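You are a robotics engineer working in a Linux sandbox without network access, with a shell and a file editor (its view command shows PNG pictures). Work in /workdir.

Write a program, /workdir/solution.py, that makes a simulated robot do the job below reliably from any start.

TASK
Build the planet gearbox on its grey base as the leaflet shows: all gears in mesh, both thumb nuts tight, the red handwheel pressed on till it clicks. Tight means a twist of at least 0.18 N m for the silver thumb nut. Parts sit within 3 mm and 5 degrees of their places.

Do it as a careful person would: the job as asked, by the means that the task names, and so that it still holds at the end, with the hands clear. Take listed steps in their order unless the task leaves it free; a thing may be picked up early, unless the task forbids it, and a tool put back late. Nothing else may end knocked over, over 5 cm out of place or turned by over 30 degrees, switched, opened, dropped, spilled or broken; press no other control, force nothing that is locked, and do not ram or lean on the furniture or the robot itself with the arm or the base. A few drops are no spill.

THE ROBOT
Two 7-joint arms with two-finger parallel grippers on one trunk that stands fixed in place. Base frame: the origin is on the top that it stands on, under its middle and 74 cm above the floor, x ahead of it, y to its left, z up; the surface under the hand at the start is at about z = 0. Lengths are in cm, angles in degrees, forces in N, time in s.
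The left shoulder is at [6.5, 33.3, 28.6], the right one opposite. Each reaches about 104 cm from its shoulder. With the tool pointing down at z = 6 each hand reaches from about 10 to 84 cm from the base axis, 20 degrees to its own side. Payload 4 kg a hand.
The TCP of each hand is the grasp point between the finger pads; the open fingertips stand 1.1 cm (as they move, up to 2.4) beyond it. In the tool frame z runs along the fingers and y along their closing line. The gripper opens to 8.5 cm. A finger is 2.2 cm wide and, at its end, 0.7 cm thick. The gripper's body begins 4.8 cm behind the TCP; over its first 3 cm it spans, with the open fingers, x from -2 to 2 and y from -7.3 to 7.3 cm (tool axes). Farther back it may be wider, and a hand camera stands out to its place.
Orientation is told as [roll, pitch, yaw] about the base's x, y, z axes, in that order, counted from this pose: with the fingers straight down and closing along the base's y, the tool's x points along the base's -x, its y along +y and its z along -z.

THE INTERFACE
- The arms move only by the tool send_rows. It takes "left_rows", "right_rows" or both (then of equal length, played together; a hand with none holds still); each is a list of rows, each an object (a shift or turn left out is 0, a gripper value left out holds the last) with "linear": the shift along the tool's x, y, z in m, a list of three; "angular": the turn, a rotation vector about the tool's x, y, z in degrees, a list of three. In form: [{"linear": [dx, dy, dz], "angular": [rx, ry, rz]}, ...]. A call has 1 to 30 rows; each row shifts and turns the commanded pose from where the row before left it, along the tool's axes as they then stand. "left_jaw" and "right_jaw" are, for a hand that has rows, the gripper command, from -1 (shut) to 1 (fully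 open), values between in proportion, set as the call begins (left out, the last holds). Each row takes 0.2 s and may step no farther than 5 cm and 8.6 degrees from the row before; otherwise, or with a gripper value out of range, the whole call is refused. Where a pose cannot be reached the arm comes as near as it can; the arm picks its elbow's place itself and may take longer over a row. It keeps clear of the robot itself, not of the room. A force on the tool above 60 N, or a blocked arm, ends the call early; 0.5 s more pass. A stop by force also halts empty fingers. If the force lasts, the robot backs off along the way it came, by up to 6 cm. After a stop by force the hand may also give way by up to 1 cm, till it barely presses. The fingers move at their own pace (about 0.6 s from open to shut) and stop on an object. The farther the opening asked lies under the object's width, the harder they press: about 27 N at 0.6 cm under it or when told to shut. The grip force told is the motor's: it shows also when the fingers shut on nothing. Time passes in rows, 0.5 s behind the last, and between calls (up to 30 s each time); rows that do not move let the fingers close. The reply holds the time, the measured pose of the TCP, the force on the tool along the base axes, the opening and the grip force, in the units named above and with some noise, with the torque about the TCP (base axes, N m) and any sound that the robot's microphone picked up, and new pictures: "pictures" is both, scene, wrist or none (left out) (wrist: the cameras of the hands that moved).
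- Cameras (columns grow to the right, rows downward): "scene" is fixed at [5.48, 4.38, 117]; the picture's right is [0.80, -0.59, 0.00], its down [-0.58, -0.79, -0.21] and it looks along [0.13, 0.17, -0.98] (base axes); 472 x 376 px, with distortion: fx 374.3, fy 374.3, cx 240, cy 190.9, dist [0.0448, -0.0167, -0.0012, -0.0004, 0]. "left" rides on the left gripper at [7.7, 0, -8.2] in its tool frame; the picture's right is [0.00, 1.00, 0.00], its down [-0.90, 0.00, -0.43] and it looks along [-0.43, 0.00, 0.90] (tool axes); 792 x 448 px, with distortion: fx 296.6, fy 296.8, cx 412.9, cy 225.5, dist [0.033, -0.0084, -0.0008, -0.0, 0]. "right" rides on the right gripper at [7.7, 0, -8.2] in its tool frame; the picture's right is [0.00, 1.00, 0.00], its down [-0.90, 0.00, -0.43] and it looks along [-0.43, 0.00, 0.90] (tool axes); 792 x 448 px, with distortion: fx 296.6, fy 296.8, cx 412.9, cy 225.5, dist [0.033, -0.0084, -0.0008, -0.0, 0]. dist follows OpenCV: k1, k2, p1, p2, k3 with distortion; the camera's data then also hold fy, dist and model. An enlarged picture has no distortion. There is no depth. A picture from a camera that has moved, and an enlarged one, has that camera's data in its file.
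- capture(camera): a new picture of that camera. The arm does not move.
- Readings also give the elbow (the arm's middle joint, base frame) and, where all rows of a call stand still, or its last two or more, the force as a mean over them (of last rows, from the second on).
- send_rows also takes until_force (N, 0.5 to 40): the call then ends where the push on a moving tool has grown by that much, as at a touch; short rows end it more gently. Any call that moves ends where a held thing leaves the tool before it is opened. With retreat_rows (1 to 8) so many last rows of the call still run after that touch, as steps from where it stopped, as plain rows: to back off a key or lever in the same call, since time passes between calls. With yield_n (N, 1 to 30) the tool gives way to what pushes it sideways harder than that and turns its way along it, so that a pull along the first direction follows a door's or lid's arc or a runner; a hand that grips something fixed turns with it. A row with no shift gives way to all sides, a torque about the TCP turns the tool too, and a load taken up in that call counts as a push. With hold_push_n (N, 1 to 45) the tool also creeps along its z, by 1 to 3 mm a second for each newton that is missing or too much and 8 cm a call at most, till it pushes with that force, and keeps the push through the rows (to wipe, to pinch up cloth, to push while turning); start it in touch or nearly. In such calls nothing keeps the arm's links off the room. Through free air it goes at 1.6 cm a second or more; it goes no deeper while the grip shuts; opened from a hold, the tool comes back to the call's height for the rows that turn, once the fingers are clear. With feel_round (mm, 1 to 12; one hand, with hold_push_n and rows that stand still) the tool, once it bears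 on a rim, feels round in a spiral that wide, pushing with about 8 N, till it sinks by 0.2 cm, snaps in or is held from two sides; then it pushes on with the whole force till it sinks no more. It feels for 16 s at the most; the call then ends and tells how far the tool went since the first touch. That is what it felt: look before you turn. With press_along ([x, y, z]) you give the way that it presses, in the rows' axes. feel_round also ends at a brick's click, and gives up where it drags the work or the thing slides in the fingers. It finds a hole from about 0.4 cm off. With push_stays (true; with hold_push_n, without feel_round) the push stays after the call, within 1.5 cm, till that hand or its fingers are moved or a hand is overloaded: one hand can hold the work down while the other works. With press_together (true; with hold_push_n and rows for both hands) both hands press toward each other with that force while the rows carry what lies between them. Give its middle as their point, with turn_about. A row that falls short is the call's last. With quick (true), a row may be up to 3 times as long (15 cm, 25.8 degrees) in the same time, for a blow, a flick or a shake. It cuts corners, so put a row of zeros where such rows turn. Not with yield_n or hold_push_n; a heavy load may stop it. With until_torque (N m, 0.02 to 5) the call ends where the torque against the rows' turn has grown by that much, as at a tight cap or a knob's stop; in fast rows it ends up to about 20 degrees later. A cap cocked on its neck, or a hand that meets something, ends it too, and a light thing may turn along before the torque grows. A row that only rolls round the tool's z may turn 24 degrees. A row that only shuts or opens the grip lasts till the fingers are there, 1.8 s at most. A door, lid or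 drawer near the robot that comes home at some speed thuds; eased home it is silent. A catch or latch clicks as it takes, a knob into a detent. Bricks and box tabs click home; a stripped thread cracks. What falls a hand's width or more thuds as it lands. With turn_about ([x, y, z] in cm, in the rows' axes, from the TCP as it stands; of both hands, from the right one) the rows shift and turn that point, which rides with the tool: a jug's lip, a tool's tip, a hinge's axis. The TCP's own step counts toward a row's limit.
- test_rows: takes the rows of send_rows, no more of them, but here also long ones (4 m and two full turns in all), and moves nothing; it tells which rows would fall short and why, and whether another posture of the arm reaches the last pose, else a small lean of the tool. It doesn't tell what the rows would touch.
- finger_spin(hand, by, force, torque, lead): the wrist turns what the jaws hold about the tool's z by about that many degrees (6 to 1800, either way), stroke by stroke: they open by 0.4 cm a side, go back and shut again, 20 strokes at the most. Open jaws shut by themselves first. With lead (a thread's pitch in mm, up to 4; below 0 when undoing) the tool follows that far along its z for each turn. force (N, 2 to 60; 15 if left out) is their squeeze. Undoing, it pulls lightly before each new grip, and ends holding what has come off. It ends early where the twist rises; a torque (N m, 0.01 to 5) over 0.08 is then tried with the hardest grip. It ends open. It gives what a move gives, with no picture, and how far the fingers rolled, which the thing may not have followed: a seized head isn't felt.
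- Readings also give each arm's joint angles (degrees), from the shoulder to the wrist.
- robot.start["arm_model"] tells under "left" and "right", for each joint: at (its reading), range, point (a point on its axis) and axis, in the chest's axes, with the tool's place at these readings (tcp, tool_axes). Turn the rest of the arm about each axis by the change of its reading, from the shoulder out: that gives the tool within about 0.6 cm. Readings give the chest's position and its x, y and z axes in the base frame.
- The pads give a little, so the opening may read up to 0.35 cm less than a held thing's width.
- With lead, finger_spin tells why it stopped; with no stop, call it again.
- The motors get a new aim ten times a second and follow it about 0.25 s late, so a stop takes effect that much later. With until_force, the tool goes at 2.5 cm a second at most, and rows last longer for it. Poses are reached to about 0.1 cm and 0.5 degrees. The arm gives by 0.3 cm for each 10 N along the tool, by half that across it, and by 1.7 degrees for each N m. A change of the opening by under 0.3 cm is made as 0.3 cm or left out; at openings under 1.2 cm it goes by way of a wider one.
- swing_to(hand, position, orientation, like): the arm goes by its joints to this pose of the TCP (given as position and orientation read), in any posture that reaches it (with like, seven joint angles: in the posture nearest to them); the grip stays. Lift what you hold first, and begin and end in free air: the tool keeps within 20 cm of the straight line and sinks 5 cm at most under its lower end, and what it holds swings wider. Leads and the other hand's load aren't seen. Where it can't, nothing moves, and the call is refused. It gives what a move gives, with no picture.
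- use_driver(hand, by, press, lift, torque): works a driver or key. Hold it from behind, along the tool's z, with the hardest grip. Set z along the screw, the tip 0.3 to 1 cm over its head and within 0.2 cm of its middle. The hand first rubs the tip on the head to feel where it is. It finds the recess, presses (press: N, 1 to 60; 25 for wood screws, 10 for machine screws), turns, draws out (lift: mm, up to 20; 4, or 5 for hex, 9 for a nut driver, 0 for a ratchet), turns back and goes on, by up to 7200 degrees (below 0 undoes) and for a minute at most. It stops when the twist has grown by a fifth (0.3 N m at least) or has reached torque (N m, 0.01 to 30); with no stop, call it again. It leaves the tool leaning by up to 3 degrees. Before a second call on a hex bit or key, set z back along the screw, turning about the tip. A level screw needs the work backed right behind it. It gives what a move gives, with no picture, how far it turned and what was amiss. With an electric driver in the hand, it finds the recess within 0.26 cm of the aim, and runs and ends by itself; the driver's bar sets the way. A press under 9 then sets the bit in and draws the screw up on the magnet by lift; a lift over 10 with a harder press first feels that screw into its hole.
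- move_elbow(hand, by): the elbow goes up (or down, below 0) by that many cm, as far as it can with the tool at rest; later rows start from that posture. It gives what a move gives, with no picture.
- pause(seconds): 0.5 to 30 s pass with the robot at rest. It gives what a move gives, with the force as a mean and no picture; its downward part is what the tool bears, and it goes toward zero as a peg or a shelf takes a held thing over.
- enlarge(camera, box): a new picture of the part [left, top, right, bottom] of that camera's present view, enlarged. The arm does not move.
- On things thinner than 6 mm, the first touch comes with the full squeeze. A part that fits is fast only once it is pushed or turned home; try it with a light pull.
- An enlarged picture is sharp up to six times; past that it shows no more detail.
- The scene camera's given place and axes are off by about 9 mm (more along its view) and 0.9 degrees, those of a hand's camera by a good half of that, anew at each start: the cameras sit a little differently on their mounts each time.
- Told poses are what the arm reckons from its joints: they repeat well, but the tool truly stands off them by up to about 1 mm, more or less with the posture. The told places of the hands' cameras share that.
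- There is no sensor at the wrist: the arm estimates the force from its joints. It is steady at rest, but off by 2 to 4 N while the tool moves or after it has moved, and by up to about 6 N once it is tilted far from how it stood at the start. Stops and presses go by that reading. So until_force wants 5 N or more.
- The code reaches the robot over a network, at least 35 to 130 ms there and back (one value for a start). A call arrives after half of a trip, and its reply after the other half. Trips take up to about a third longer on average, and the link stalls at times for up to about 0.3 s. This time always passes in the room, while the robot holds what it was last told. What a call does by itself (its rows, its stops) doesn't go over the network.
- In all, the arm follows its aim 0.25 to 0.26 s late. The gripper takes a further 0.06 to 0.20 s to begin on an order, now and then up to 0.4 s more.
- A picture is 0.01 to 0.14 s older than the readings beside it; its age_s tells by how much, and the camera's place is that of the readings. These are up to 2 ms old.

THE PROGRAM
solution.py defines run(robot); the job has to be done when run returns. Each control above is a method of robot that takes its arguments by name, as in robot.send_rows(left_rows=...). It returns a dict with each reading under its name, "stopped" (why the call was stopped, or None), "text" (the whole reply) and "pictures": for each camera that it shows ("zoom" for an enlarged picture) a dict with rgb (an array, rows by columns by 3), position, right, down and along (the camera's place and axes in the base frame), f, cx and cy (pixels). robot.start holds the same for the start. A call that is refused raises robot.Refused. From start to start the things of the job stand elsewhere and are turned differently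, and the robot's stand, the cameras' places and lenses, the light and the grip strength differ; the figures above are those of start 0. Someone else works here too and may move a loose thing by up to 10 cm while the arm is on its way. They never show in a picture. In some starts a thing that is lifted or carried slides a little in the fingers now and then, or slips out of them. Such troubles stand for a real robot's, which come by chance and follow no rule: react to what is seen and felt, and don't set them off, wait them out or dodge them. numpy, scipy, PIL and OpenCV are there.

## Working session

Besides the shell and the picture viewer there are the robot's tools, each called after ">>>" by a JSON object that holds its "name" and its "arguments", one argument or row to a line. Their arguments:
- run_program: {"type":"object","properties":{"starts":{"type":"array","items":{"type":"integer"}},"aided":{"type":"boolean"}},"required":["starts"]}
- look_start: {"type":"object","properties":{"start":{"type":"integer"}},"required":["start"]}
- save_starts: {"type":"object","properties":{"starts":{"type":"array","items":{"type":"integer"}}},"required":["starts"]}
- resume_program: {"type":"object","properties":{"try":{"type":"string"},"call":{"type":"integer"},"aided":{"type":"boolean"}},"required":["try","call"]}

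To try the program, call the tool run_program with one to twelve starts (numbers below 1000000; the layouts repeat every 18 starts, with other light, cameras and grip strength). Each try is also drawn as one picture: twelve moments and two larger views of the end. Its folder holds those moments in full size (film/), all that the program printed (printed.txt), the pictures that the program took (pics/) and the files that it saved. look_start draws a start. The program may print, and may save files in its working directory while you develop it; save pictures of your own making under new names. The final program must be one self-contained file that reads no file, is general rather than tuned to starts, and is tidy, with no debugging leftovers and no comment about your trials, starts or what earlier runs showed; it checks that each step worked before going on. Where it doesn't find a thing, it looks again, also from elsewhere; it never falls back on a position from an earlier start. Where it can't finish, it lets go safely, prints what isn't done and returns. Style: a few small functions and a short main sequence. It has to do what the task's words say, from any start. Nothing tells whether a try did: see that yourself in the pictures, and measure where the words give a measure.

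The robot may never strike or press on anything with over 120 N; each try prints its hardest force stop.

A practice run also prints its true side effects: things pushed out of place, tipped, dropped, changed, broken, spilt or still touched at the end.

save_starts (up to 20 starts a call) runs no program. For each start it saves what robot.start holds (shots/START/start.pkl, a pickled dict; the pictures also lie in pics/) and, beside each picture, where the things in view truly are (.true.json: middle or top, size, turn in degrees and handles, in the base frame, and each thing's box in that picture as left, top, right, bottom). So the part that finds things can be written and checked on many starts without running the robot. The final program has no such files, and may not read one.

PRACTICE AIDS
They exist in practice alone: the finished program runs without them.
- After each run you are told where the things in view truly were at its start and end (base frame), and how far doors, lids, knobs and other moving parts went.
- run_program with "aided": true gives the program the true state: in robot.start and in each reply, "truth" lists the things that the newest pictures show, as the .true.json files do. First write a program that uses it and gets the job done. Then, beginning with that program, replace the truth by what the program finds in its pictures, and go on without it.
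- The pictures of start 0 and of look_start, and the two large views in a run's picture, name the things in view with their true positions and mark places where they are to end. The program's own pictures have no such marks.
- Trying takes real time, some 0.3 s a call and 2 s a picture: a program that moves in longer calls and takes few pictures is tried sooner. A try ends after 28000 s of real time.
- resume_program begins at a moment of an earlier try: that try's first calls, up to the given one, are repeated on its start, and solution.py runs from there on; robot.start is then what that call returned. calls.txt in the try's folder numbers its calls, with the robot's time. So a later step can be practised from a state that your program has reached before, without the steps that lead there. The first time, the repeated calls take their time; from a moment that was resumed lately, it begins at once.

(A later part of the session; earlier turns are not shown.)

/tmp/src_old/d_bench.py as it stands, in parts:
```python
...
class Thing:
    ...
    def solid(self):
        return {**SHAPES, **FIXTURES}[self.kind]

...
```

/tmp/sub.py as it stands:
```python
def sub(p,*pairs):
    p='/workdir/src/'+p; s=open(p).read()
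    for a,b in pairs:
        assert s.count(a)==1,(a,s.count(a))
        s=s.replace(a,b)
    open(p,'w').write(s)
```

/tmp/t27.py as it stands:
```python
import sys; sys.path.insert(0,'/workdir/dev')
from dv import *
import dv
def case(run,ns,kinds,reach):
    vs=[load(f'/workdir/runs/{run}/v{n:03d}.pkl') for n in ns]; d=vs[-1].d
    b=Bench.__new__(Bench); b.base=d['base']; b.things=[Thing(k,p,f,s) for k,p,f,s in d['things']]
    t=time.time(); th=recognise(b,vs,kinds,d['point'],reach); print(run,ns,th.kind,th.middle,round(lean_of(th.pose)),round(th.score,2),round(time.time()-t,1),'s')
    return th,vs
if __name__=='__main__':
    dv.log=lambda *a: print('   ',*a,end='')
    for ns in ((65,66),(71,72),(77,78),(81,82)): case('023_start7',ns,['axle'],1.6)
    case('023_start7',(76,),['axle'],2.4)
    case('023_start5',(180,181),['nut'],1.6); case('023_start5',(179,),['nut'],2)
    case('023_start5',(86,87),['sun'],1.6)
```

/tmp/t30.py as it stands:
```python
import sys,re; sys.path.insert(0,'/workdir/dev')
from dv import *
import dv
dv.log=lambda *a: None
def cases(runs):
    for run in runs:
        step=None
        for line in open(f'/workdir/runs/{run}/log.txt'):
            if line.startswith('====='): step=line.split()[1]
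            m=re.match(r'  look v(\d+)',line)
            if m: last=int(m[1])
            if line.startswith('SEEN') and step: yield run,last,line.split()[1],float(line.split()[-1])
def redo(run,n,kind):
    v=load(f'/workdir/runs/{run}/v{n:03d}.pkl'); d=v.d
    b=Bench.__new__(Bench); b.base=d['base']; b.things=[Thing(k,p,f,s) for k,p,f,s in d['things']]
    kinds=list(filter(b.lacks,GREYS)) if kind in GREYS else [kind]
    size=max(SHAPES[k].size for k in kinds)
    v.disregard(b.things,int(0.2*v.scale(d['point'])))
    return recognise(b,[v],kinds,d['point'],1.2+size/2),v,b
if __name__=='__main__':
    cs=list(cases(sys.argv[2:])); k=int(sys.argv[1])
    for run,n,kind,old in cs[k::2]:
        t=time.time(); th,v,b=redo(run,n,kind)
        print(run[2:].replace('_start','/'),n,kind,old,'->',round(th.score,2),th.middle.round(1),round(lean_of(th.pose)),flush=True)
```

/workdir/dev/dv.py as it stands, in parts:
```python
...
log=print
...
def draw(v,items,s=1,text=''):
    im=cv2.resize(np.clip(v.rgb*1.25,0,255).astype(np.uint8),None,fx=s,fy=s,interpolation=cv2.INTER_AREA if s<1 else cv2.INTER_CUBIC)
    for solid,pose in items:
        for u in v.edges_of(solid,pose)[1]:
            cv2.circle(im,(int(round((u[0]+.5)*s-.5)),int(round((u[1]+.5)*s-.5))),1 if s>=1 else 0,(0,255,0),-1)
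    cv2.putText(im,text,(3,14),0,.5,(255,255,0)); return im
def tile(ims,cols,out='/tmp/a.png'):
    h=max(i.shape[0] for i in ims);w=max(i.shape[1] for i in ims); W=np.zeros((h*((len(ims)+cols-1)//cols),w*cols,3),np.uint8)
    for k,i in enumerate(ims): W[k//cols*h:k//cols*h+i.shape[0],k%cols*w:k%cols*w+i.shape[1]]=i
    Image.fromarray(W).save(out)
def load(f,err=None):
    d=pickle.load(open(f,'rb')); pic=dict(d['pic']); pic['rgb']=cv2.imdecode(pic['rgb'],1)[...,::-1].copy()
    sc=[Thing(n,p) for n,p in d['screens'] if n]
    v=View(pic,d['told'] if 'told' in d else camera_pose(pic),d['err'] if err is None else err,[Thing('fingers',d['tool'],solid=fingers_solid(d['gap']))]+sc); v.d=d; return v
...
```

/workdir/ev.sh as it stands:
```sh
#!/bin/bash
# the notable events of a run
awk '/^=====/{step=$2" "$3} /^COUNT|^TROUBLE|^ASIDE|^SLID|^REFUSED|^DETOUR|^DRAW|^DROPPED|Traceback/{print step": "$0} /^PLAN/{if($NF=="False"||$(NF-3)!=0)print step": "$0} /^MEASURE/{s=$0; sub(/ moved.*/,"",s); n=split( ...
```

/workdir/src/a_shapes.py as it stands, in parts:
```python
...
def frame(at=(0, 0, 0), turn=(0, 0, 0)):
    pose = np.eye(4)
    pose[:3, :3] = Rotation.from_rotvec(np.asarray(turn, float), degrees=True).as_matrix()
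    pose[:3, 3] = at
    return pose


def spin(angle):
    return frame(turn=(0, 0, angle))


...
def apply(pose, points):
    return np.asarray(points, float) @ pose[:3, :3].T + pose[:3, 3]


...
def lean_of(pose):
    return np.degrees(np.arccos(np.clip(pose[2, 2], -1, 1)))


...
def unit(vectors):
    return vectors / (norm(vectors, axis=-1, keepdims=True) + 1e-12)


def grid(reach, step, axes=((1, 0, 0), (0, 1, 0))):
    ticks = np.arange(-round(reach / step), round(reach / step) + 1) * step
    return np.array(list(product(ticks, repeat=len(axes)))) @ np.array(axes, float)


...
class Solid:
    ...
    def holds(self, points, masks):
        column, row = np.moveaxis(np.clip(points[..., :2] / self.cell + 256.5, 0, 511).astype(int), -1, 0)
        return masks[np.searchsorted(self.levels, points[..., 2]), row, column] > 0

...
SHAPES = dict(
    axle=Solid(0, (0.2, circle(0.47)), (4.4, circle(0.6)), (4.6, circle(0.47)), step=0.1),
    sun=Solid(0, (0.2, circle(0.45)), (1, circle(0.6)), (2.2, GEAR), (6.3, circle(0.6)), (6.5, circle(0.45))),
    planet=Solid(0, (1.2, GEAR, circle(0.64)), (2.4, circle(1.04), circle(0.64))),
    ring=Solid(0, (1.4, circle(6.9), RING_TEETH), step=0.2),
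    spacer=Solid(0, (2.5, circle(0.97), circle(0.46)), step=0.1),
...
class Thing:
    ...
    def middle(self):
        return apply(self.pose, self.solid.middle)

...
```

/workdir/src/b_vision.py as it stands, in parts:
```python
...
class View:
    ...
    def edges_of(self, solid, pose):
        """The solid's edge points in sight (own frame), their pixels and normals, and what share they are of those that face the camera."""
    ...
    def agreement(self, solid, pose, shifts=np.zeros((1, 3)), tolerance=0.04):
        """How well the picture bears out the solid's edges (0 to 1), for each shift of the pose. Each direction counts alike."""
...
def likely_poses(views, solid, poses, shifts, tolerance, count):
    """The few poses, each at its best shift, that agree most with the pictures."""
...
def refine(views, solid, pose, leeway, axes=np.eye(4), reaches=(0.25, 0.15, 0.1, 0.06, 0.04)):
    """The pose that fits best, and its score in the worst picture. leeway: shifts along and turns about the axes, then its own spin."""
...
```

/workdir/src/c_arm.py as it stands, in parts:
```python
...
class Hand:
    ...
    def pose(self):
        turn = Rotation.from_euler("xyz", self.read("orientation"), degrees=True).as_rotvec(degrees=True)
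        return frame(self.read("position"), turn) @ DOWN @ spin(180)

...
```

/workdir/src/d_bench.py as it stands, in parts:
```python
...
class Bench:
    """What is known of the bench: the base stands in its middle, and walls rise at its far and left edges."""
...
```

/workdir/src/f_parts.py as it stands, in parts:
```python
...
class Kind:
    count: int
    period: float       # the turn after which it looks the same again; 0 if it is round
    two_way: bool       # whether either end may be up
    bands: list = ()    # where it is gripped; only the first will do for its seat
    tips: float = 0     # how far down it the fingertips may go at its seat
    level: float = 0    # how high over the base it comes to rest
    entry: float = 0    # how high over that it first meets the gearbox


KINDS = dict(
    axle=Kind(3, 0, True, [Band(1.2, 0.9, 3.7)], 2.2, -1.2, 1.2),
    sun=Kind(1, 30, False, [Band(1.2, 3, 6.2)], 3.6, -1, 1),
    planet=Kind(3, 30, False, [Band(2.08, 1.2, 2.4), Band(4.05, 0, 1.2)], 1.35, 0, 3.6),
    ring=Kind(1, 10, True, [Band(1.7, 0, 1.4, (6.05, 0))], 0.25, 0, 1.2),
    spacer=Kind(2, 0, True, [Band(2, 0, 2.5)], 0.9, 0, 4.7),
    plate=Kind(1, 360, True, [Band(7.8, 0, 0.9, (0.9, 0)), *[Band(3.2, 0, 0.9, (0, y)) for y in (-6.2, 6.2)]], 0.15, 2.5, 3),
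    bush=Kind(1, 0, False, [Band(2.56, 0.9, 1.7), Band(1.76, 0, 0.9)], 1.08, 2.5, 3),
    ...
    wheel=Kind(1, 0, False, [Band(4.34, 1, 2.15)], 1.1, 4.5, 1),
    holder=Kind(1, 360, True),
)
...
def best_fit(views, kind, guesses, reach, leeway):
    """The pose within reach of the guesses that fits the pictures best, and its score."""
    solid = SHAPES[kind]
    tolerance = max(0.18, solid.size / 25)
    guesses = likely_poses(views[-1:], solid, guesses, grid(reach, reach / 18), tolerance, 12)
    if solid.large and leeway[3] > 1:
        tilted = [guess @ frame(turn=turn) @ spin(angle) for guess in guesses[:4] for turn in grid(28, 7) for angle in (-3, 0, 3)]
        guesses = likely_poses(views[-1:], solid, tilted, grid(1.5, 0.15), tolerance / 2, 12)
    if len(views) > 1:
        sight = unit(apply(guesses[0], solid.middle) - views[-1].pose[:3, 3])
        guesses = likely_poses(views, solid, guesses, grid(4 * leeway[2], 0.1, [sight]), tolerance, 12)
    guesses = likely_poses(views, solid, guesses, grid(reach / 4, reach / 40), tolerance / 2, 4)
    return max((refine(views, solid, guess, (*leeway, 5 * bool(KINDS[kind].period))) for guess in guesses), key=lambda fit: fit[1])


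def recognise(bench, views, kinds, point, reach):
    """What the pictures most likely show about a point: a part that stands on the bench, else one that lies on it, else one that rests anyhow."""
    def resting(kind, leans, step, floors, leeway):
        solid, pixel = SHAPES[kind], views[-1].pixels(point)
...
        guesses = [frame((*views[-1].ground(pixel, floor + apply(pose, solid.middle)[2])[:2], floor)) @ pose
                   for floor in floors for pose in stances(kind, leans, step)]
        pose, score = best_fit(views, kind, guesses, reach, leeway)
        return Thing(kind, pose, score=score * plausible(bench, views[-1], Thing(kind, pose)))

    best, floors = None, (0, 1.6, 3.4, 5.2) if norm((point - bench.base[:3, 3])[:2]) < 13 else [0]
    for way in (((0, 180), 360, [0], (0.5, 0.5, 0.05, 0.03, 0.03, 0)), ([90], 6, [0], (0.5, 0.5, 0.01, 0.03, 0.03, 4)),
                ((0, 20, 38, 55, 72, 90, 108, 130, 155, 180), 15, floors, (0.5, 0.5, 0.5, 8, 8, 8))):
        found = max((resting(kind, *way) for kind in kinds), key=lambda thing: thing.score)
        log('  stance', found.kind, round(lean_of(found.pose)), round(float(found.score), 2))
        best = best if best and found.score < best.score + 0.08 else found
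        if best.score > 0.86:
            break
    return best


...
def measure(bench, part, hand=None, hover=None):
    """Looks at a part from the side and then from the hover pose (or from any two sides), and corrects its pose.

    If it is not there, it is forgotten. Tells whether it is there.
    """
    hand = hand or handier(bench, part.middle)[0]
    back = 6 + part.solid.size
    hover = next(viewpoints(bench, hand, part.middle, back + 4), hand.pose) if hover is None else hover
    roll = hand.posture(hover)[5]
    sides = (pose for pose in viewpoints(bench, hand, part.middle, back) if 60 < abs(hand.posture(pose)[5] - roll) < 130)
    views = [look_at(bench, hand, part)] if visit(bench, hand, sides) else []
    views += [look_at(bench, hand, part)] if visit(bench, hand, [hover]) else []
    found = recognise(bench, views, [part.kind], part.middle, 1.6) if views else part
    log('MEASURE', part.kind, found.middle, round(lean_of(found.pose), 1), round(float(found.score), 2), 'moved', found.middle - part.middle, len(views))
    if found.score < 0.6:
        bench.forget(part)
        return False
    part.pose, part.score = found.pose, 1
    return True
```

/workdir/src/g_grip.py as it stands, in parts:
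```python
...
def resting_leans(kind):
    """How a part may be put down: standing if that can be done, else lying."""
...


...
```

```bash
cd /workdir; export OMP_NUM_THREADS=1 OPENBLAS_NUM_THREADS=1; n=$(grep -n "^ASIDE ring" runs/026_start37/log.txt | head -1 | cut -d: -f1); sed -n "$((n+13)),$((n+60))p" runs/026_start37/log.txt | sed 's/  */ /g' | cut -c1-150 | head -30; cat > /tmp/t32.py <<'E'
import sys; sys.path.insert(0,'/tmp')
from t27 import *
dv.log=lambda *a: print('   ',*a,end='')
ims=[]
for a in sys.argv[1:]:
    r,s,ns,kind=a.split('/')
    th,vs=case(f'0{r}_start{s}',[int(n) for n in ns.split(',')],[kind],1.6)
    ims+=[draw(v,[(th.solid,th.pose)],float(os.environ.get('S',.65)),a+' %.2f'%v.agreement(th.solid,th.pose)[0]) for v in vs]
tile(ims,2)
E
python3 /tmp/t32.py 26/36/124,125/sun 26/36/128,129/sun 26/36/183,184/sun
```

```text
 #671 1425.4 l send_4 {'left_jaw': -0.22} [30.68, 52.11, 7.72] [0.5, -11.1, -140.2] F [0.89, 0.48, -2.57] g 3.27 0.1 j [-38, 30, 0, 119, -1, 42, 0] 
 #672 1427.3 l swing0 [26.36, 56.51, 13.57] [0.1, 0.2, -120.0] F [2.6, -0.2, -1.9] g 3.27 0.0 j [-49, 16, 1, 126, 0, 38, -10] 
 look v133 left look_at [26.42 56.47 0.65] 16.870832707519764
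 #675 1433.9 l swing0 [27.83, 62.34, 5.41] [-0.1, 0.0, 166.5] F [0.7, -0.2, -0.2] g 3.27 0.1 j [-54, 32, 0, 121, 0, 27, 66] 
 look v134 left look_at [26.42 56.47 0.65] 16.870832707519764
 stance ring 0 0.91
MEASURE ring [26.44 56.44 0.69] 0.0 0.91 moved [ 0.02 -0.03 0.04] 2
PLAN ring left [ 53.31 35.73 121.85 0.02 22.42 66.73] 0 3.3 53 True
 #678 1439.2 l send_4 {'left_jaw': -0.22} [27.82, 62.33, 5.41] [-0.1, 0.0, 166.5] F [0.72, -0.2, -0.19] g 3.27 0.0 j [-54, 32, 0, 121, 0, 27, 66] 
 #679 1440.7 l swing0 [27.82, 62.33, 5.41] [-0.1, 0.0, 166.5] F [0.7, -0.2, -0.2] g 3.27 0.0 j [-54, 32, 0, 121, 0, 27, 66] 
 #680 1442.7 l send_7 {'until_force': 10} [27.86, 62.31, 3.33] [-0.1, 0.0, 166.5] F [1.93, -0.12, -0.11] g 3.24 0.0 j [-54, 35, 0, 122, 1, 23, 66] 
 #681 1444.3 l send_5 {'until_force': 10} [27.87, 62.33, 2.71] [-0.1, 0.0, 166.5] F [1.86, -0.2, 0.83] g 3.24 0.1 j [-54, 36, 0, 122, 1, 22, 66] 
 #682 1446.0 l send_4 {'left_jaw': -1.0} [27.87, 62.33, 2.71] [0.4, 0.0, 166.5] F [1.36, 0.43, 0.87] g 1.76 43.7 j [-54, 36, -1, 121, 1, 23, 66] 
 #683 1447.6 l send_5 [27.85, 62.32, 4.72] [0.3, -0.1, 166.5] F [0.95, 0.87, -2.81] g 1.76 43.9 j [-54, 33, -1, 121, 1, 26, 66] 
 look v135 left check_load [26.41 56.42 2.74] 15.870832707519764
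LOAD ring [-0.04 6. 2.78] change [-0.02 -0.07 0.07] [ 0.51 -0.1 -0.18] 0.88
DETOUR left 0 10
TROUBLE the left hand has no free way
 #686 1464.6 l send_8 {'until_force': 20} [27.85, 62.36, 8.73] [0.3, -0.1, 166.5] F [0.92, 0.87, -3.9] g 1.76 43.6 j [-54, 28, -1, 119, 1, 34, 66] 
ASIDE ring [42.41 48.45 -0.05] 0 [ 30.94 35.52 122.62 -0.95 21.62 -28.18]
DETOUR left 0 10
TROUBLE the left hand has no free way
 #687 1473.1 l send_8 {'until_force': 20} [27.82, 62.38, 12.75] [0.3, -0.1, 166.5] F [1.64, 1.2, -2.57] g 1.76 43.5 j [-54, 23, -1, 116, 0, 41, 67] 
ASIDE ring [42.42 56.45 -0.05] 0 [32.41 45.29 96.03 -0.04 39.1 92.43]
DETOUR left 0 10
TROUBLE the left hand has no free way
 #688 1480.0 l send_8 {'until_force': 20} [27.89, 62.32, 16.77] [0.3, -0.1, 166.5] F [2.03, 0.27, -3.6] g 1.76 44.0 j [-54, 18, -1, 113, 0, 49, 67] 
ASIDE ring [58.42 56.43 -0.05] 0 [ 27.93 47.79 89.8 -0.34 42.06 -51.82]
DETOUR left 0 10
TROUBLE the left hand has no free way
      stance sun 0 0.28      stance sun 90 0.53      stance sun 37 0.28026_start36 [124, 125] sun [48.7  14.84  2.  ] 90 0.53 11.5 s
      stance sun 0 0.29      stance sun 90 0.61      stance sun 103 0.74026_start36 [128, 129] sun [48.45 14.76  1.72] 103 0.74 10.1 s
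      stance sun 0 0.3      stance sun 90 0.45      stance sun 109 0.59026_start36 [183, 184] sun [ 54.4  -21.62   1.63] 109 0.59 9.5 s
```

View /tmp/a.png

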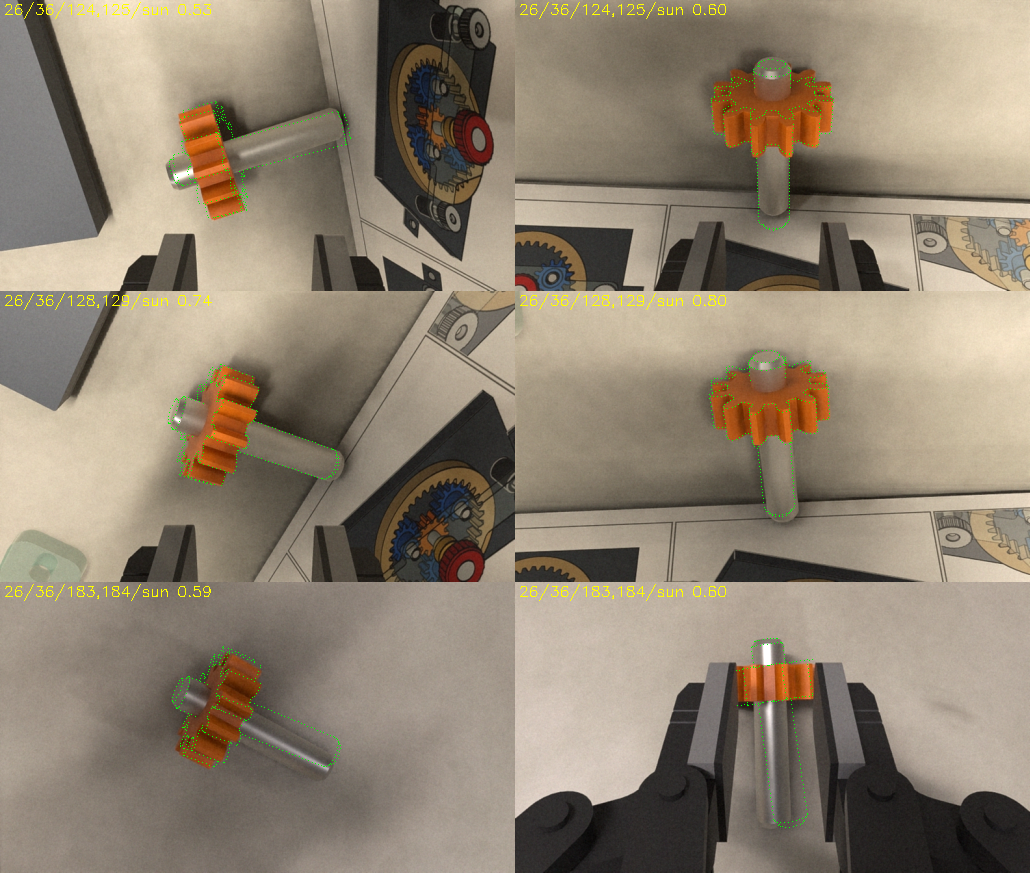

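```bash
cd /workdir; export OMP_NUM_THREADS=1 OPENBLAS_NUM_THREADS=1; awk '/^DROPPED axle/{f=1} f' runs/026_start36/log.txt | grep -v "^    #\|DETOUR" | head -36 | sed 's/  */ /g' | cut -c1-100 | grep -v stance; for r in 30 31 32 33 34 35; do echo "== $r"; W=100 ./ev.sh 026_start$r | grep -v "DETOUR\|on purpose\|PLAN\|ASIDE\|SLID\|COUNT"; done | head -90
```

```text
DROPPED axle [ 0.1 -4.86 8.02] [32.56 14.51 10.68]
TROUBLE dropped on purpose
 look v074 left look_over [32.56 14.46 0. ] 22
 look v075 left look_over [30.04 15.44 1.5 ] 8.942432162002355
SEEN axle [30.05 15.38 2.28] 91 0.82
 look v076 right look_at [30.05 15.38 2.28] 7.7539457296018846
 look v077 right look_at [30.05 15.38 2.28] 7.7539457296018846
MEASURE axle [31.4 14.68 2.35] 0.0 0.0 moved [ 1.35 -0.7 0.07] 2
TROUBLE a axle is not where it was
 look v078 left look_over [30.05 15.38 0. ] 22
 look v079 left look_over [30.04 15.47 1.5 ] 8.942432162002355
SEEN axle [29.07 15.7 2.3 ] 0 0.0
 look v080 left look_over [34.55 31.2 1.5 ] 8.942432162002355
SEEN axle [34.54 32.45 2.3 ] 0 0.0
 look v081 left look_over [30.31 14.53 -0.01] 24
 look v082 left look_over [45.47 13.3 1.5 ] 8.942432162002355
SEEN axle [46.03 14.74 2.31] 0 0.0
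 look v083 left look_over [34.55 12.98 1.5 ] 8.942432162002355
== 30
3 sun: TROUBLE the left hand was stopped on its way
5 planet: MEASURE planet [58.15 25.34 1.36] 0.0 0.06 moved [0.5 1.09 0.2 ] 2
5 planet: TROUBLE a planet is not where it was
5 planet: TROUBLE the left hand was stopped on its way
6 planet: TROUBLE the left hand was stopped on its way
7 ring: SEAT planet [ 0.01 0.09 -0.07] [ 0.01 -0.16 15.17] 0.31
7 ring: DROPPED ring [ 5.07 -2.43 7.18] [39.3 -9.88 9.55]
9 spacer: DROPPED spacer [ 1.45 -0.09 7. ] [35.77 1.19 9.85]
9 spacer: SEAT spacer [-0.09 -0.14 0.04] [-0.03 -0.08 0. ] 0.26
9 spacer: SEAT spacer [0.1 0.11 0.05] [ 0.02 -0.08 0. ] 0.26
9 spacer: SEAT spacer [-0.1 -0.09 -0.04] [ 0.35 -0.17 0. ] 0.29
9 spacer: TROUBLE no spacer is to be found where it can be gripped
9 spacer: SEAT spacer [ 0.06 -0.11 0.04] [-0.3 -0.15 0. ] 0.32
9 spacer: SEAT spacer [ 0.1 -0.09 -0. ] [ 0.11 -0.21 0. ] 0.36
9 spacer: SEAT spacer [ 0.08 -0.1 0.1 ] [-0.18 0.15 -0. ] 0.19
10 bridge: DROPPED plate [ 0.43 -0.98 5.85] [34.77 -8.45 10.4 ]
10 bridge: SEAT plate [0.09 0.03 0.03] [ 0.15 0.06 -0.62] 0.5
10 bridge: SEAT plate [-0.05 0. -0.2 ] [0.05 0.02 0.08] 0.46
10 bridge: SEAT plate [ 0.09 -0.02 -0.03] [-0.05 0.03 0.42] 0.52
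11 collar: DROPPED bush [-1.85 -0.77 4.88] [32.46 -8.32 9.82]
14 thumb: DROPPED nut [4.54 2. 4.02] [38.83 3.25 10.55]
== 31
6 planet: DROPPED planet [-1.67 -2.55 7.71] [30.87 6.88 10.54]
8 spacer: DROPPED spacer [-4.21 -3.86 8.77] [30.09 -0.17 11.61]
10 bridge: DROPPED plate [-2.47 0.56 6.02] [31.88 13.14 10.52]
12 thumb: DROPPED nut [-4.79 -3.49 3.49] [29.58 0.26 10.07]
14 thumb: DROPPED nut [-1.54 2.13 3.8 ] [32.7 23.45 10.38]
== 32
: MEASURE axle [50.3 19.22 2.27] 0.0 0.3 moved [-0.73 -1.55 -0.04] 2
2 axle: DROPPED axle [-4.15 0.81 8.47] [28.44 0.19 11.17]
3 sun: MEASURE sun [ 43.04 -32.77 1.89] 97.2 0.78 moved [0.09 0.05 0.1 ] 2
3 sun: MEASURE sun [ 46.23 -45.62 1.57] 108.9 0.76 moved [-0.03 -0.04 -0.17] 2
3 sun: MEASURE sun [ 46.2 -45.62 1.53] 108.7 0.78 moved [-0.06 -0.04 -0.21] 2
3 sun: DROPPED sun [-1.22 -1.33 8.5 ] [33.02 1.16 12.36]
3 sun: SEAT sun [-0.1 0.02 0.21] [ 0. -0. 28.67] 0.07
3 sun: SEAT sun [ 0.12 0. -0.01] [0.1 0.01 7.55] 0.07
3 sun: SEAT sun [-0.1 -0.14 0.08] [ 0.01 0.01 25.91] 0.08
3 sun: DRAW sun [29.73 -9.79 4.12] [-0.5 -0.87 0. ] 24.2
3 sun: TROUBLE no sun is to be found where it can be gripped
3 sun: MEASURE sun [ 27.82 -10.51 1.57] 108.1 0.78 moved [0. 0.01 0.04] 2
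3 sun: MEASURE sun [38.25 42.41 1.58] 108.4 0.79 moved [-0.19 -0.03 -0.06] 2
3 sun: TROUBLE the right hand was stopped on its way
5 planet: DROPPED planet [-0.9 1.24 8.63] [31.72 6.8 11.39]
5 planet: SEAT planet [-0.07 -0.11 0.04] [-0.02 -0.15 28.56] 0.12
5 planet: SEAT planet [ 0.1 -0.1 -0.12] [ 0.12 -0.06 8.97] 0.19
5 planet: SEAT planet [ 0.11 -0.11 -0.07] [ 0.03 0.1 25.8 ] 0.11
8 spacer: MEASURE spacer [20.18 -5.15 1.13] 0.0 0.02 moved [ 1.77 2.1 -0.15] 2
8 spacer: TROUBLE a spacer is not where it was
8 spacer: DROPPED spacer [ 1.86 -2.74 8.21] [36.21 -9.05 11.05]
8 spacer: TROUBLE the left hand was stopped on its way
9 spacer: DRAW spacer [ 38.36 -18.49 1.89] [0.5 0.87 0. ] 29.9
9 spacer: TROUBLE no spacer is to be found where it can be gripped
9 spacer: DRAW spacer [ 38.78 -17.09 1.86] [0.5 0.87 0. ] 25.4
9 spacer: TROUBLE no spacer is to be found where it can be gripped
16 handwheel: DROPPED wheel [ 1.44 -1.01 3.48] [35.72 1.61 10.75]
16 handwheel: SEAT wheel [-0.04 -0.08 0.12] [ 0.03 0.03 -0. ] 0.35
16 handwheel: SEAT wheel [-0.09 -0.11 0.11] [ 0.03 0.08 -0. ] 0.29
16 handwheel: SEAT wheel [-0.06 -0.12 -0.02] [ 0.05 -0. -0. ] 0.37
== 33
3 sun: MEASURE sun [39.88 -0.99 3.07] 180.0 0.11 moved [-2.03 1.31 -0.18] 2
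3 sun: TROUBLE a sun is not where it was
4 planet: DROPPED planet [-1.36 2.28 8.65] [36.49 14.84 11.46]
5 planet: DROPPED planet [ 1.23 -2.53 8.47] [33.68 13.07 11.29]
6 planet: TROUBLE the right hand was stopped on its way
8 spacer: DROPPED spacer [-4.44 -1.58 7.94] [29.86 2.19 10.85]
9 spacer: DROPPED spacer [ 1.95 -3.39 8.84] [36.23 17.96 11.71]
11 collar: DROPPED bush [-0.46 2.49 4.96] [33.84 15.04 9.88]
== 34
2 axle: DROPPED axle [-0.43 6.17 7.81] [27.06 5.49 10.46]
2 axle: MEASURE axle [28.92 6.28 4.99] 89.3 0.32 moved [5.61 1. 2.82] 2
2 axle: TROUBLE a axle is not where it was
2 axle: MEASURE axle [25.12 5.62 2.3 ] 0.0 0.0 moved [1.82 0.32 0.13] 2
2 axle: TROUBLE a axle is not where it was
2 axle: MEASURE axle [24.71 5.72 2.4 ] 0.0 0.0 moved [ 1.32 0.19 -0.32] 2
2 axle: TROUBLE a axle is not where it was
7 ring: SEAT planet [-0. -0.05 0.1 ] [ 0.04 -0.13 14.06] 0.54
7 ring: DROPPED ring [ 1.65 -1.44 8.17] [30.88 0.96 10.46]
8 spacer: DROPPED spacer [ 1.52 -3.61 7.06] [30.78 -9.94 9.86]
9 spacer: DROPPED spacer [ 5.53 -1.75 8.26] [34.87 9.57 11.13]
14 thumb: DROPPED nut [ 3.97 -2.29 3.39] [33.18 8.98 9.9 ]
15 tightening: TROUBLE the right hand was stopped on its way
== 35
3 sun: DROPPED sun [2.19 3.16 8.5 ] [31.59 5.63 12.4 ]
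9 spacer: DROPPED spacer [-1.61 -2.79 8.4 ] [27.67 8.52 11.3 ]
11 collar: DROPPED bush [ 0.37 -0.77 5.91] [29.6 1.81 10.88]
11 collar: SEAT bush [-0.1 0.1 0.16] [-0.09 -0.07 0. ] 0.41
11 collar: SEAT bush [0.15 0.08 0.1 ] [-0.1 0. 0. ] 0.33
11 collar: SEAT bush [-0.1 0.11 0.1 ] [-0.08 -0.09 0. ] 0.41
14 thumb: DROPPED nut [-4.26 -0.1 3.68] [25.12 11.29 10.18]
```

```bash
cd /workdir; export OMP_NUM_THREADS=1 OPENBLAS_NUM_THREADS=1; awk '/^===== 15/{f=1} f' runs/026_start34/log.txt | grep -B9 -A3 "TROUBLE" | sed 's/  */ /g' | cut -c1-250 | head -20; cat runs/02[3456]_start*/log.txt | awk '/^SEAT/{print $2,$NF}' | sort -k1,1 -k2,2n | awk '{a[$1]=a[$1]" "$2; n[$1]++} END{for(k in a){split(a[k],v," "); s=k" n="n[k]":"; for(i=1;i<=n[k];i++) if (v[i]>0.45 && v[i]<0.76) s=s" "v[i]; print s, "median", v[int(n[k]/2)]}}' | cut -c1-260; awk '/^DROPPED axle/{f=1} f' runs/026_start34/log.txt | grep -v "^    #\|DETOUR" | head -26 | sed 's/  */ /g' | cut -c1-100 | grep -v stance
```

```text
 #1163 2532.7 r send_6 {'until_force': 10} [29.22, 11.28, 8.63] [0.2, 0.3, -89.6] F [-0.5, -0.05, -1.34] g 3.98 0.2 j [61, 40, -2, 93, 2, 47, 27] 
 #1164 2533.9 r send_3 {'until_force': 10} [29.33, 11.18, 8.12] [-0.2, -0.1, -90.1] F [-0.5, 0.09, -1.24] g 3.98 0.1 j [61, 40, -2, 93, 1, 47, 27] 
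 #1165 2597.6 r finge0 {'by': 1800, 'lead': 1.25, 'torque': 0.35} [29.28, 11.24, 7.85] [0.7, -0.3, 39.4] F [0.34, 0.27, -1.39] g 3.94 0.0 j [87, 46, 42, 95, -37, 54, -172] {'fingers rolled': 950.0, 'strokes': 6}
 #1166 2599.0 r send_4 {'right_jaw': -0.08} [29.28, 11.24, 7.85] [0.7, -0.3, 39.4] F [0.34, 0.07, -1.33] g 3.94 0.1 j [87, 46, 42, 95, -37, 54, -172] 
 #1167 2601.2 r send_8 [29.22, 11.23, 11.9] [0.7, -0.3, 39.4] F [-0.83, 0.92, -3.42] g 3.94 0.0 j [92, 45, 52, 93, -40, 62, -170] 
 #1168 2603.1 r send_24 [29.22, 11.25, 12.12] [0.4, -0.2, 11.8] F [1.1, -1.8, -3.0] g 3.94 0.0 j [103, 75, 100, 93, -75, 99, -175] {'right hand out of reach, approached as far as the arm can': 'row 6 (row 6: joint 7 at its end (1 is at the shoulder);
 #1169 2604.1 r move_0 {'by': 20} [29.22, 11.25, 12.15] [0.4, -0.2, 11.8] F [1.2, -1.6, -3.0] g 3.94 0.0 j [103, 75, 100, 93, -75, 99, -175] {'right hand out of reach, approached as far as the arm can': 'row 1'}
 #1170 2605.7 r send_4 {'right_jaw': -0.08} [29.22, 11.24, 12.14] [0.4, -0.2, 11.8] F [1.15, -1.6, -3.04] g 3.94 0.0 j [103, 75, 100, 93, -75, 99, -175] 
 #1171 2613.0 r swing0 [34.47, -0.82, 7.61] [17.9, 3.1, 165.2] F [0.4, -2.4, -3.1] g 3.94 0.0 j [78, 48, 39, 93, -18, 63, -50] stopped (right hand): the arm was blocked (hand on something outside); the commanded pose is now the measured one {'stops s
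TROUBLE the right hand was stopped on its way
 #1172 2615.6 r send_7 {'until_force': 20} [34.48, -0.85, 11.55] [17.9, 2.7, 165.3] F [-1.38, 0.11, -5.95] g 3.94 0.1 j [78, 44, 40, 91, -16, 68, -51] {'stops so far': 1}
 #1173 2617.3 r send_4 {'right_jaw': -0.08} [34.48, -0.86, 11.54] [17.9, 2.7, 165.3] F [-1.38, 0.2, -6.05] g 3.94 0.1 j [78, 44, 40, 91, -16, 68, -51] {'stops so far': 1}
 #1174 2619.3 r send_4 [34.52, -0.86, 14.03] [17.9, 2.7, 165.3] F [0.19, -0.2, -4.34] g 3.94 0.0 j [78, 42, 40, 89, -15, 71, -51] {'stops so far': 1}
spacer n=62: median 0.97
wheel n=30: median 0.96
nut n=111: median 0.98
plate n=31: 0.46 0.5 0.52 median 0.94
axle n=99: median 0.97
ring n=28: median 0.93
bush n=31: 0.74 median 0.98
sun n=149: median 0.91
planet n=271: 0.47 0.54 0.63 0.63 0.67 median 0.96
DROPPED axle [-0.43 6.17 7.81] [27.06 5.49 10.46]
TROUBLE dropped on purpose
 look v077 right look_over [27.03 5.5 0. ] 22
 look v078 right look_over [23.6 16.58 1.5 ] 8.942432162002355
SEEN axle [21.02 19.12 2.29] 0 0.33
 look v079 right look_over [23.99 5.42 1.5 ] 8.942432162002355
SEEN axle [23.3 5.29 2.17] 90 0.86
 look v080 right look_at [23.3 5.29 2.17] 7.7539457296018846
 look v081 right look_at [23.3 5.29 2.17] 7.7539457296018846
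MEASURE axle [28.92 6.28 4.99] 89.3 0.32 moved [5.61 1. 2.82] 2
TROUBLE a axle is not where it was
 look v082 right look_over [23.3 5.29 0. ] 22
 look v083 right look_over [23.99 5.44 1.5 ] 8.942432162002355
SEEN axle [23.39 5.49 2.66] 87 0.77
```

```bash
cd /workdir; export OMP_NUM_THREADS=1 OPENBLAS_NUM_THREADS=1; python3 - <<'E'
import sys; sys.path.insert(0,'/tmp')
from t30 import *
ims=[]
th,v,b=redo('026_start36',75,'axle'); ims.append(draw(v,[(th.solid,th.pose)],.5,'75'))
for n in (76,77):
    v=load(f'/workdir/runs/026_start36/v{n:03d}.pkl'); ims.append(draw(v,[(th.solid,th.pose)],.5,str(n)))
    print(v.agreement(th.solid,th.pose))
print([ (t.kind,t.solid.holds(apply(inv(t.pose), th.skin), t.solid.core).mean()) for t in b.things if t.kind=='base'], th.middle)
tile(ims,3)
E
```

```text
[0.75]
[0.55]
[('base', np.float64(0.0))] [30.05 15.38  2.28]
```

View /tmp/a.png

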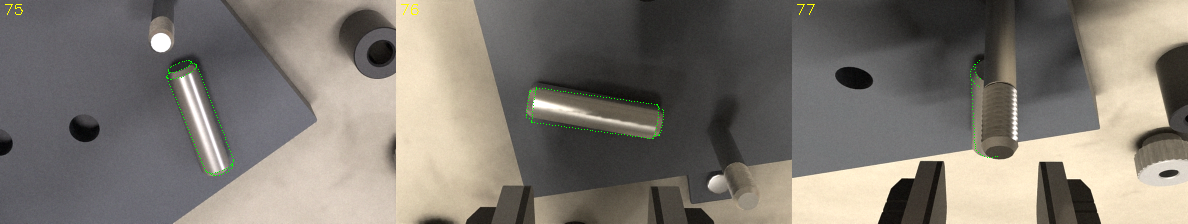

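```bash
cd /workdir; export OMP_NUM_THREADS=1 OPENBLAS_NUM_THREADS=1; cat > /tmp/t33.py <<'E'
import sys; sys.path.insert(0,'/tmp')
from t30 import *
import collections
def measures(run):
    looks=[]
    for line in open(f'/workdir/runs/{run}/log.txt'):
        m=re.match(r'  look v(\d+) \w+ (\w+)',line)
        if m: looks.append(int(m[1]))
        if line.startswith('MEASURE'):
            w=line.split(' moved')[0].split(); n=int(line.split()[-1])
            if n: yield looks[-n:],w[1],float(w[-2]),float(w[-1])
if __name__=='__main__':
    S=collections.defaultdict(list)
    for run in sorted(glob.glob('/workdir/runs/02[456]_start*')):
        run=run.split('/')[-1]
        for ns,kind,lean,score in measures(run):
            vs=[load(f'/workdir/runs/{run}/v{n:03d}.pkl') for n in ns]; d=vs[-1].d
            part=min((Thing(k,p) for k,p,f,s in d['things'] if k==kind),key=lambda t:norm(t.middle-d['point']))
            sh=[round(v.edges_of(part.solid,part.pose)[3],2) for v in vs]
            S[kind].append(min(sh))
            if min(sh)<.6 and kind not in ('plate','ring'): print(run[1:].replace('_start','/'),ns,kind,lean,score,sh)
    for k in S: print(k,np.percentile(S[k],[0,5,25,50]))
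E
python3 /tmp/t33.py | tail -50;  python3 /tmp/t32.py 26/34/80,81/axle
```

```text
26/34 [80, 81] axle 89.3 0.32 [1.0, 0.57]
26/34 [87, 88] axle 0.0 0.0 [1.0, 0.58]
26/36 [76, 77] axle 0.0 0.0 [1.0, 0.45]
26/36 [100, 101] axle 56.0 0.24 [1.0, 0.58]
26/36 [104, 105] axle 0.0 0.0 [1.0, 0.42]
axle [0.42 0.65 1.   1.  ]
sun [0.68 0.75 1.   1.  ]
planet [0.93 1.   1.   1.  ]
ring [0.7  0.71 0.73 0.74]
spacer [0.79 0.97 1.   1.  ]
plate [0.71 0.79 0.87 0.91]
bush [1. 1. 1. 1.]
nut [0.97 1.   1.   1.  ]
wheel [0.88 1.   1.   1.  ]
      stance axle 0 0.0      stance axle 90 0.0      stance axle 89 0.32026_start34 [80, 81] axle [28.92  6.28  4.99] 89 0.32 9.6 s
```

View /tmp/a.png

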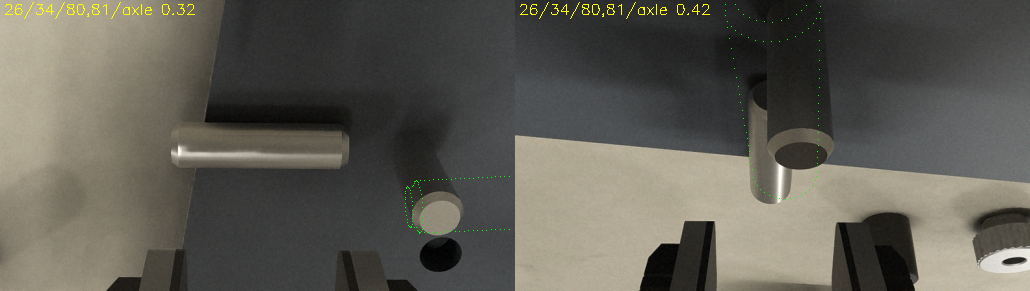

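```bash
cd /workdir; export OMP_NUM_THREADS=1 OPENBLAS_NUM_THREADS=1; python3 - <<'E'
import sys; sys.path.insert(0,'/tmp')
from sub import sub
sub('f_parts.py',
("""    solid = SHAPES[kind]
    tolerance = max(0.18, solid.size / 25)
    guesses = likely_poses(views[-1:], solid, guesses, grid(reach, reach / 18), tolerance, 12)
    if solid.large and leeway[3] > 1:
        tilted = [guess @ frame(turn=turn) @ spin(angle) for guess in guesses[:4] for turn in grid(28, 7) for angle in (-3, 0, 3)]
        guesses = likely_poses(views[-1:], solid, tilted, grid(1.5, 0.15), tolerance / 2, 12)
    if len(views) > 1:
        sight = unit(apply(guesses[0], solid.middle) - views[-1].pose[:3, 3])
        guesses = likely_poses(views, solid, guesses, grid(4 * leeway[2], 0.1, [sight]), tolerance, 12)
    guesses = likely_poses(views, solid, guesses, grid(reach / 4, reach / 40), tolerance / 2, 4)
    return max((refine(views, solid, guess, (*leeway, 5 * bool(KINDS[kind].period))) for guess in guesses), key=lambda fit: fit[1])
""",
"""    solid, toothed = SHAPES[kind], bool(KINDS[kind].period)
    tolerance = max(0.18, solid.size / 25)
    guesses = likely_poses(views[-1:], solid, guesses, grid(reach, reach / 18), tolerance, 12)
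    if len(views) > 1:
        sight = unit(apply(guesses[0], solid.middle) - views[-1].pose[:3, 3])
        guesses = likely_poses(views, solid, guesses, grid(4 * leeway[2], 0.1, [sight]), tolerance, 12)
    for step in (9, 3) if leeway[3] > 1 else ():
        turns = [frame(solid.middle, tilt) @ spin(angle) @ frame(-solid.middle)
                 for tilt in grid((2 + solid.large) * step, step) for angle in (0, -3, 3)[:1 + 2 * toothed]]
        shifts = grid(3 * tolerance, 0.6 * tolerance, np.eye(3)[:1 + len(views)])
        guesses = likely_poses(views, solid, [guess @ turn for guess in guesses[:3] for turn in turns], shifts, tolerance * step / 9, 4) + guesses[3:]
    guesses = likely_poses(views, solid, guesses, grid(reach / 4, reach / 40), tolerance / 2, 4)
    return max((refine(views, solid, guess, (*leeway, 5 * toothed)) for guess in guesses), key=lambda fit: fit[1])
"""),
("    entry: float = 0    # how high over that it first meets the gearbox\n","    entry: float = 0    # how high over that it first meets the gearbox\n    lying: float = 90   # how far it leans when it has fallen over\n"),
("3.6, -1, 1),","3.6, -1, 1, lying=108),"),("0.25, 0, 1.2),","0.25, 0, 1.2, lying=0),"),("0.15, 2.5, 3),","0.15, 2.5, 3, lying=0),"),("holder=Kind(1, 360, True),","holder=Kind(1, 360, True, lying=0),"),
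("""        leans = [0] if solid.large else [lean for lean in leans if lean <= 90 or not KINDS[kind].two_way]
""","""        leans = [lean for lean in leans or [KINDS[kind].lying] if lean <= KINDS[kind].lying or not KINDS[kind].two_way]
"""),
("([90], 6, [0], (0.5, 0.5, 0.01,","(None, 6, [0], (0.5, 0.5, 0.01,"),
("""    found = recognise(bench, views, [part.kind], part.middle, 1.6) if views else part
""","""    views = [view for view in views if view.edges_of(part.solid, part.pose)[3] > 0.63] or views
    found = recognise(bench, views, [part.kind], part.middle, 1.6) if views else part
"""))
sub('g_grip.py',("""    return [0] + [180] * KINDS[kind].two_way + [105 if kind == "sun" else 90] * (not SHAPES[kind].large)""",
"""    return [0] + [180] * KINDS[kind].two_way + [KINDS[kind].lying] * (not SHAPES[kind].large)"""))
E
cat > /tmp/t34.py <<'E'
import sys; sys.path.insert(0,'/tmp')
from t33 import *
cs=[]
for run in sorted(glob.glob('/workdir/runs/02[3456]_start*')):
    run=run.split('/')[-1]
    cs+=[(run,*m) for m in measures(run) if m[3]<.87 and (m[3]>.12 or m[1]=='axle')]
for run,ns,kind,lean,score in cs[int(sys.argv[1])::2]:
    vs=[load(f'/workdir/runs/{run}/v{n:03d}.pkl') for n in ns]; d=vs[-1].d
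    b=Bench.__new__(Bench); b.base=d['base']; b.things=[Thing(k,p,f,s) for k,p,f,s in d['things']]
    part=min((t for t in b.things if t.kind==kind),key=lambda t:norm(t.middle-d['point']))
    vs=[v for v in vs if v.edges_of(part.solid,part.pose)[3]>.63] or vs
    t=time.time(); th=recognise(b,vs,[kind],d['point'],1.6)
    print(run[1:].replace('_start','/'),ns[-1],kind,lean,score,'->',round(th.score,2),round(lean_of(th.pose)),'z',round(th.middle[2],2),len(vs),round(time.time()-t),'s',flush=True)
E
(timeout 575 python3 /tmp/t34.py 0 > /tmp/o0.txt 2>&1 &  timeout 575 python3 /tmp/t34.py 1 > /tmp/o1.txt 2>&1; wait); sort -k3,3 -k1,1 -k2,2n /tmp/o0.txt /tmp/o1.txt | cut -c1-70 | head -100
```

```text
23/1 50 axle 0.0 0.83 -> 0.82 0 z 2.26 1 7 s
23/1 55 axle 0.0 0.81 -> 0.92 0 z 2.26 1 0 s
23/7 59 axle 89.8 0.85 -> 0.86 90 z 0.6 1 1 s
23/7 61 axle 0.0 0.78 -> 0.87 0 z 2.32 1 0 s
23/7 66 axle 86.4 0.66 -> 0.7 90 z 0.6 1 3 s
23/7 72 axle 90.0 0.83 -> 0.82 90 z 0.6 1 3 s
23/7 78 axle 74.1 0.74 -> 0.77 90 z 0.6 1 3 s
23/7 82 axle 90.0 0.84 -> 0.95 90 z 0.6 1 1 s
23/7 86 axle 89.8 0.79 -> 0.94 90 z 0.61 1 1 s
23/7 90 axle 0.0 0.85 -> 0.89 0 z 2.3 1 0 s
24/13 75 axle 0.0 0.86 -> 0.86 0 z 2.35 2 5 s
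24/15 44 axle 0.0 0.0 -> 0.0 0 z 2.12 2 4 s
24/15 46 axle 90.0 0.34 -> 0.45 24 z 3.99 2 5 s
24/2 59 axle 0.0 0.7 -> 0.7 0 z 2.31 2 9 s
24/4 62 axle 0.0 0.86 -> 0.86 0 z 2.34 2 0 s
25/19 78 axle 89.4 0.85 -> 0.87 89 z 2.17 2 9 s
25/19 82 axle 0.0 0.75 -> 0.75 0 z 2.25 2 4 s
25/20 74 axle 0.1 0.86 -> 0.86 0 z 3.87 2 7 s
25/22 76 axle 89.9 0.86 -> 0.85 90 z 2.24 2 12 s
25/24 63 axle 0.0 0.83 -> 0.83 0 z 2.32 2 10 s
25/24 82 axle 90.0 0.82 -> 0.82 90 z 0.6 2 6 s
25/24 89 axle 90.0 0.83 -> 0.83 90 z 0.62 2 6 s
25/28 72 axle 90.0 0.85 -> 0.85 90 z 2.23 2 9 s
25/29 94 axle 0.0 0.0 -> 0.0 0 z 2.4 2 4 s
26/30 73 axle 0.0 0.84 -> 0.84 0 z 2.19 2 5 s
26/32 40 axle 0.0 0.3 -> 0.3 0 z 2.27 2 4 s
26/34 81 axle 89.3 0.32 -> 0.76 90 z 2.23 1 6 s
26/34 86 axle 90.5 0.82 -> 0.82 91 z 2.17 2 10 s
26/34 88 axle 0.0 0.0 -> 0.8 90 z 2.21 1 6 s
26/34 92 axle 0.0 0.0 -> 0.89 91 z 2.28 2 9 s
26/34 98 axle 89.9 0.8 -> 0.81 90 z 2.23 2 10 s
26/36 51 axle 0.0 0.0 -> 0.0 0 z 2.1 2 4 s
26/36 67 axle 0.0 0.84 -> 0.84 0 z 2.32 2 5 s
26/36 77 axle 0.0 0.0 -> 0.88 90 z 2.28 1 6 s
26/36 86 axle 0.0 0.0 -> 0.0 0 z 2.46 2 9 s
26/36 90 axle 0.0 0.0 -> 0.83 90 z 2.32 2 8 s
26/36 97 axle 0.0 0.0 -> 0.0 0 z 2.29 2 9 s
26/36 101 axle 56.0 0.24 -> 0.88 90 z 2.24 1 6 s
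26/36 105 axle 0.0 0.0 -> 0.87 89 z 2.33 1 6 s
26/36 110 axle 90.2 0.84 -> 0.82 90 z 2.27 2 8 s
26/36 120 axle 0.0 0.79 -> 0.79 0 z 2.33 2 4 s
24/4 78 planet 180.0 0.13 -> 0.13 180 z 0.96 2 19 s
23/0 178 plate 0.0 0.16 -> 0.22 0 z 0.4 1 8 s
25/20 144 plate 2.1 0.77 -> 0.89 17 z 1.88 2 32 s
25/22 202 plate 0.0 0.86 -> 0.86 0 z 0.47 2 2 s
25/22 244 plate 8.0 0.82 -> 0.92 16 z 3.17 2 32 s
25/22 246 plate 2.1 0.56 -> 0.91 16 z 3.21 2 32 s
25/22 269 plate 6.5 0.73 -> 0.95 16 z 3.2 2 32 s
25/28 154 plate 0.0 0.81 -> 0.81 0 z 0.44 2 25 s
25/29 171 plate 9.2 0.65 -> 0.83 15 z 1.72 2 31 s
26/31 134 plate 33.7 0.86 -> 0.86 34 z 5.05 2 32 s
23/0 125 sun 99.5 0.8 -> 0.88 99 z 1.77 1 12 s
23/0 129 sun 108.2 0.79 -> 0.81 108 z 1.57 1 11 s
23/14 75 sun 97.1 0.79 -> 0.85 97 z 1.87 1 11 s
23/14 79 sun 108.8 0.81 -> 0.82 108 z 1.58 1 11 s
23/5 87 sun 34.8 0.86 -> 0.9 35 z 3.09 1 13 s
24/11 79 sun 0.0 0.86 -> 0.86 0 z 3.3 2 1 s
24/13 85 sun 109.0 0.85 -> 0.84 108 z 1.61 2 19 s
24/13 89 sun 108.5 0.84 -> 0.84 108 z 1.57 2 19 s
24/13 93 sun 108.2 0.84 -> 0.86 108 z 1.53 2 19 s
25/22 90 sun 109.0 0.84 -> 0.83 108 z 1.62 2 21 s
25/22 92 sun 108.9 0.83 -> 0.84 108 z 1.61 2 21 s
25/22 96 sun 108.7 0.83 -> 0.85 108 z 1.58 2 21 s
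25/22 98 sun 109.0 0.78 -> 0.81 108 z 1.62 2 20 s
25/22 103 sun 108.6 0.79 -> 0.81 108 z 1.57 2 19 s
25/22 107 sun 108.8 0.83 -> 0.85 108 z 1.61 2 20 s
25/22 111 sun 108.2 0.79 -> 0.8 108 z 1.54 2 19 s
25/22 115 sun 107.3 0.8 -> 0.84 108 z 1.54 2 20 s
25/22 120 sun 90.0 0.71 -> 0.77 85 z 2.18 2 20 s
25/22 122 sun 85.8 0.83 -> 0.83 86 z 2.23 2 20 s
25/22 126 sun 108.2 0.84 -> 0.86 108 z 1.56 2 3 s
26/32 90 sun 97.2 0.78 -> 0.78 97 z 1.89 2 18 s
26/32 94 sun 108.9 0.76 -> 0.79 108 z 1.57 2 19 s
26/32 98 sun 108.7 0.78 -> 0.81 108 z 1.59 2 18 s
26/32 110 sun 108.9 0.82 -> 0.8 108 z 1.58 2 22 s
26/32 114 sun 108.1 0.78 -> 0.77 108 z 1.58 2 20 s
26/32 118 sun 108.4 0.79 -> 0.79 108 z 1.58 2 20 s
26/36 35 sun 98.4 0.84 -> 0.84 99 z 1.73 2 20 s
26/36 125 sun 90.0 0.53 -> 0.59 108 z 1.58 2 17 s
26/36 129 sun 103.3 0.74 -> 0.85 100 z 1.82 2 19 s
26/36 131 sun 90.0 0.58 -> 0.6 108 z 1.58 2 17 s
26/36 135 sun 90.0 0.62 -> 0.83 100 z 1.79 2 19 s
26/36 137 sun 90.0 0.57 -> 0.65 108 z 1.58 2 17 s
26/36 141 sun 90.0 0.57 -> 0.82 100 z 1.8 2 19 s
26/36 147 sun 90.0 0.58 -> 0.77 100 z 1.73 2 19 s
26/36 153 sun 90.0 0.59 -> 0.63 108 z 1.58 2 19 s
26/36 159 sun 90.0 0.54 -> 0.86 100 z 1.79 2 18 s
26/36 165 sun 90.0 0.59 -> 0.82 100 z 1.82 2 17 s
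26/36 171 sun 90.0 0.6 -> 0.57 108 z 1.59 2 18 s
25/22 356 wheel 55.1 0.36 -> 0.0 180 z 1.4 2 16 s
```

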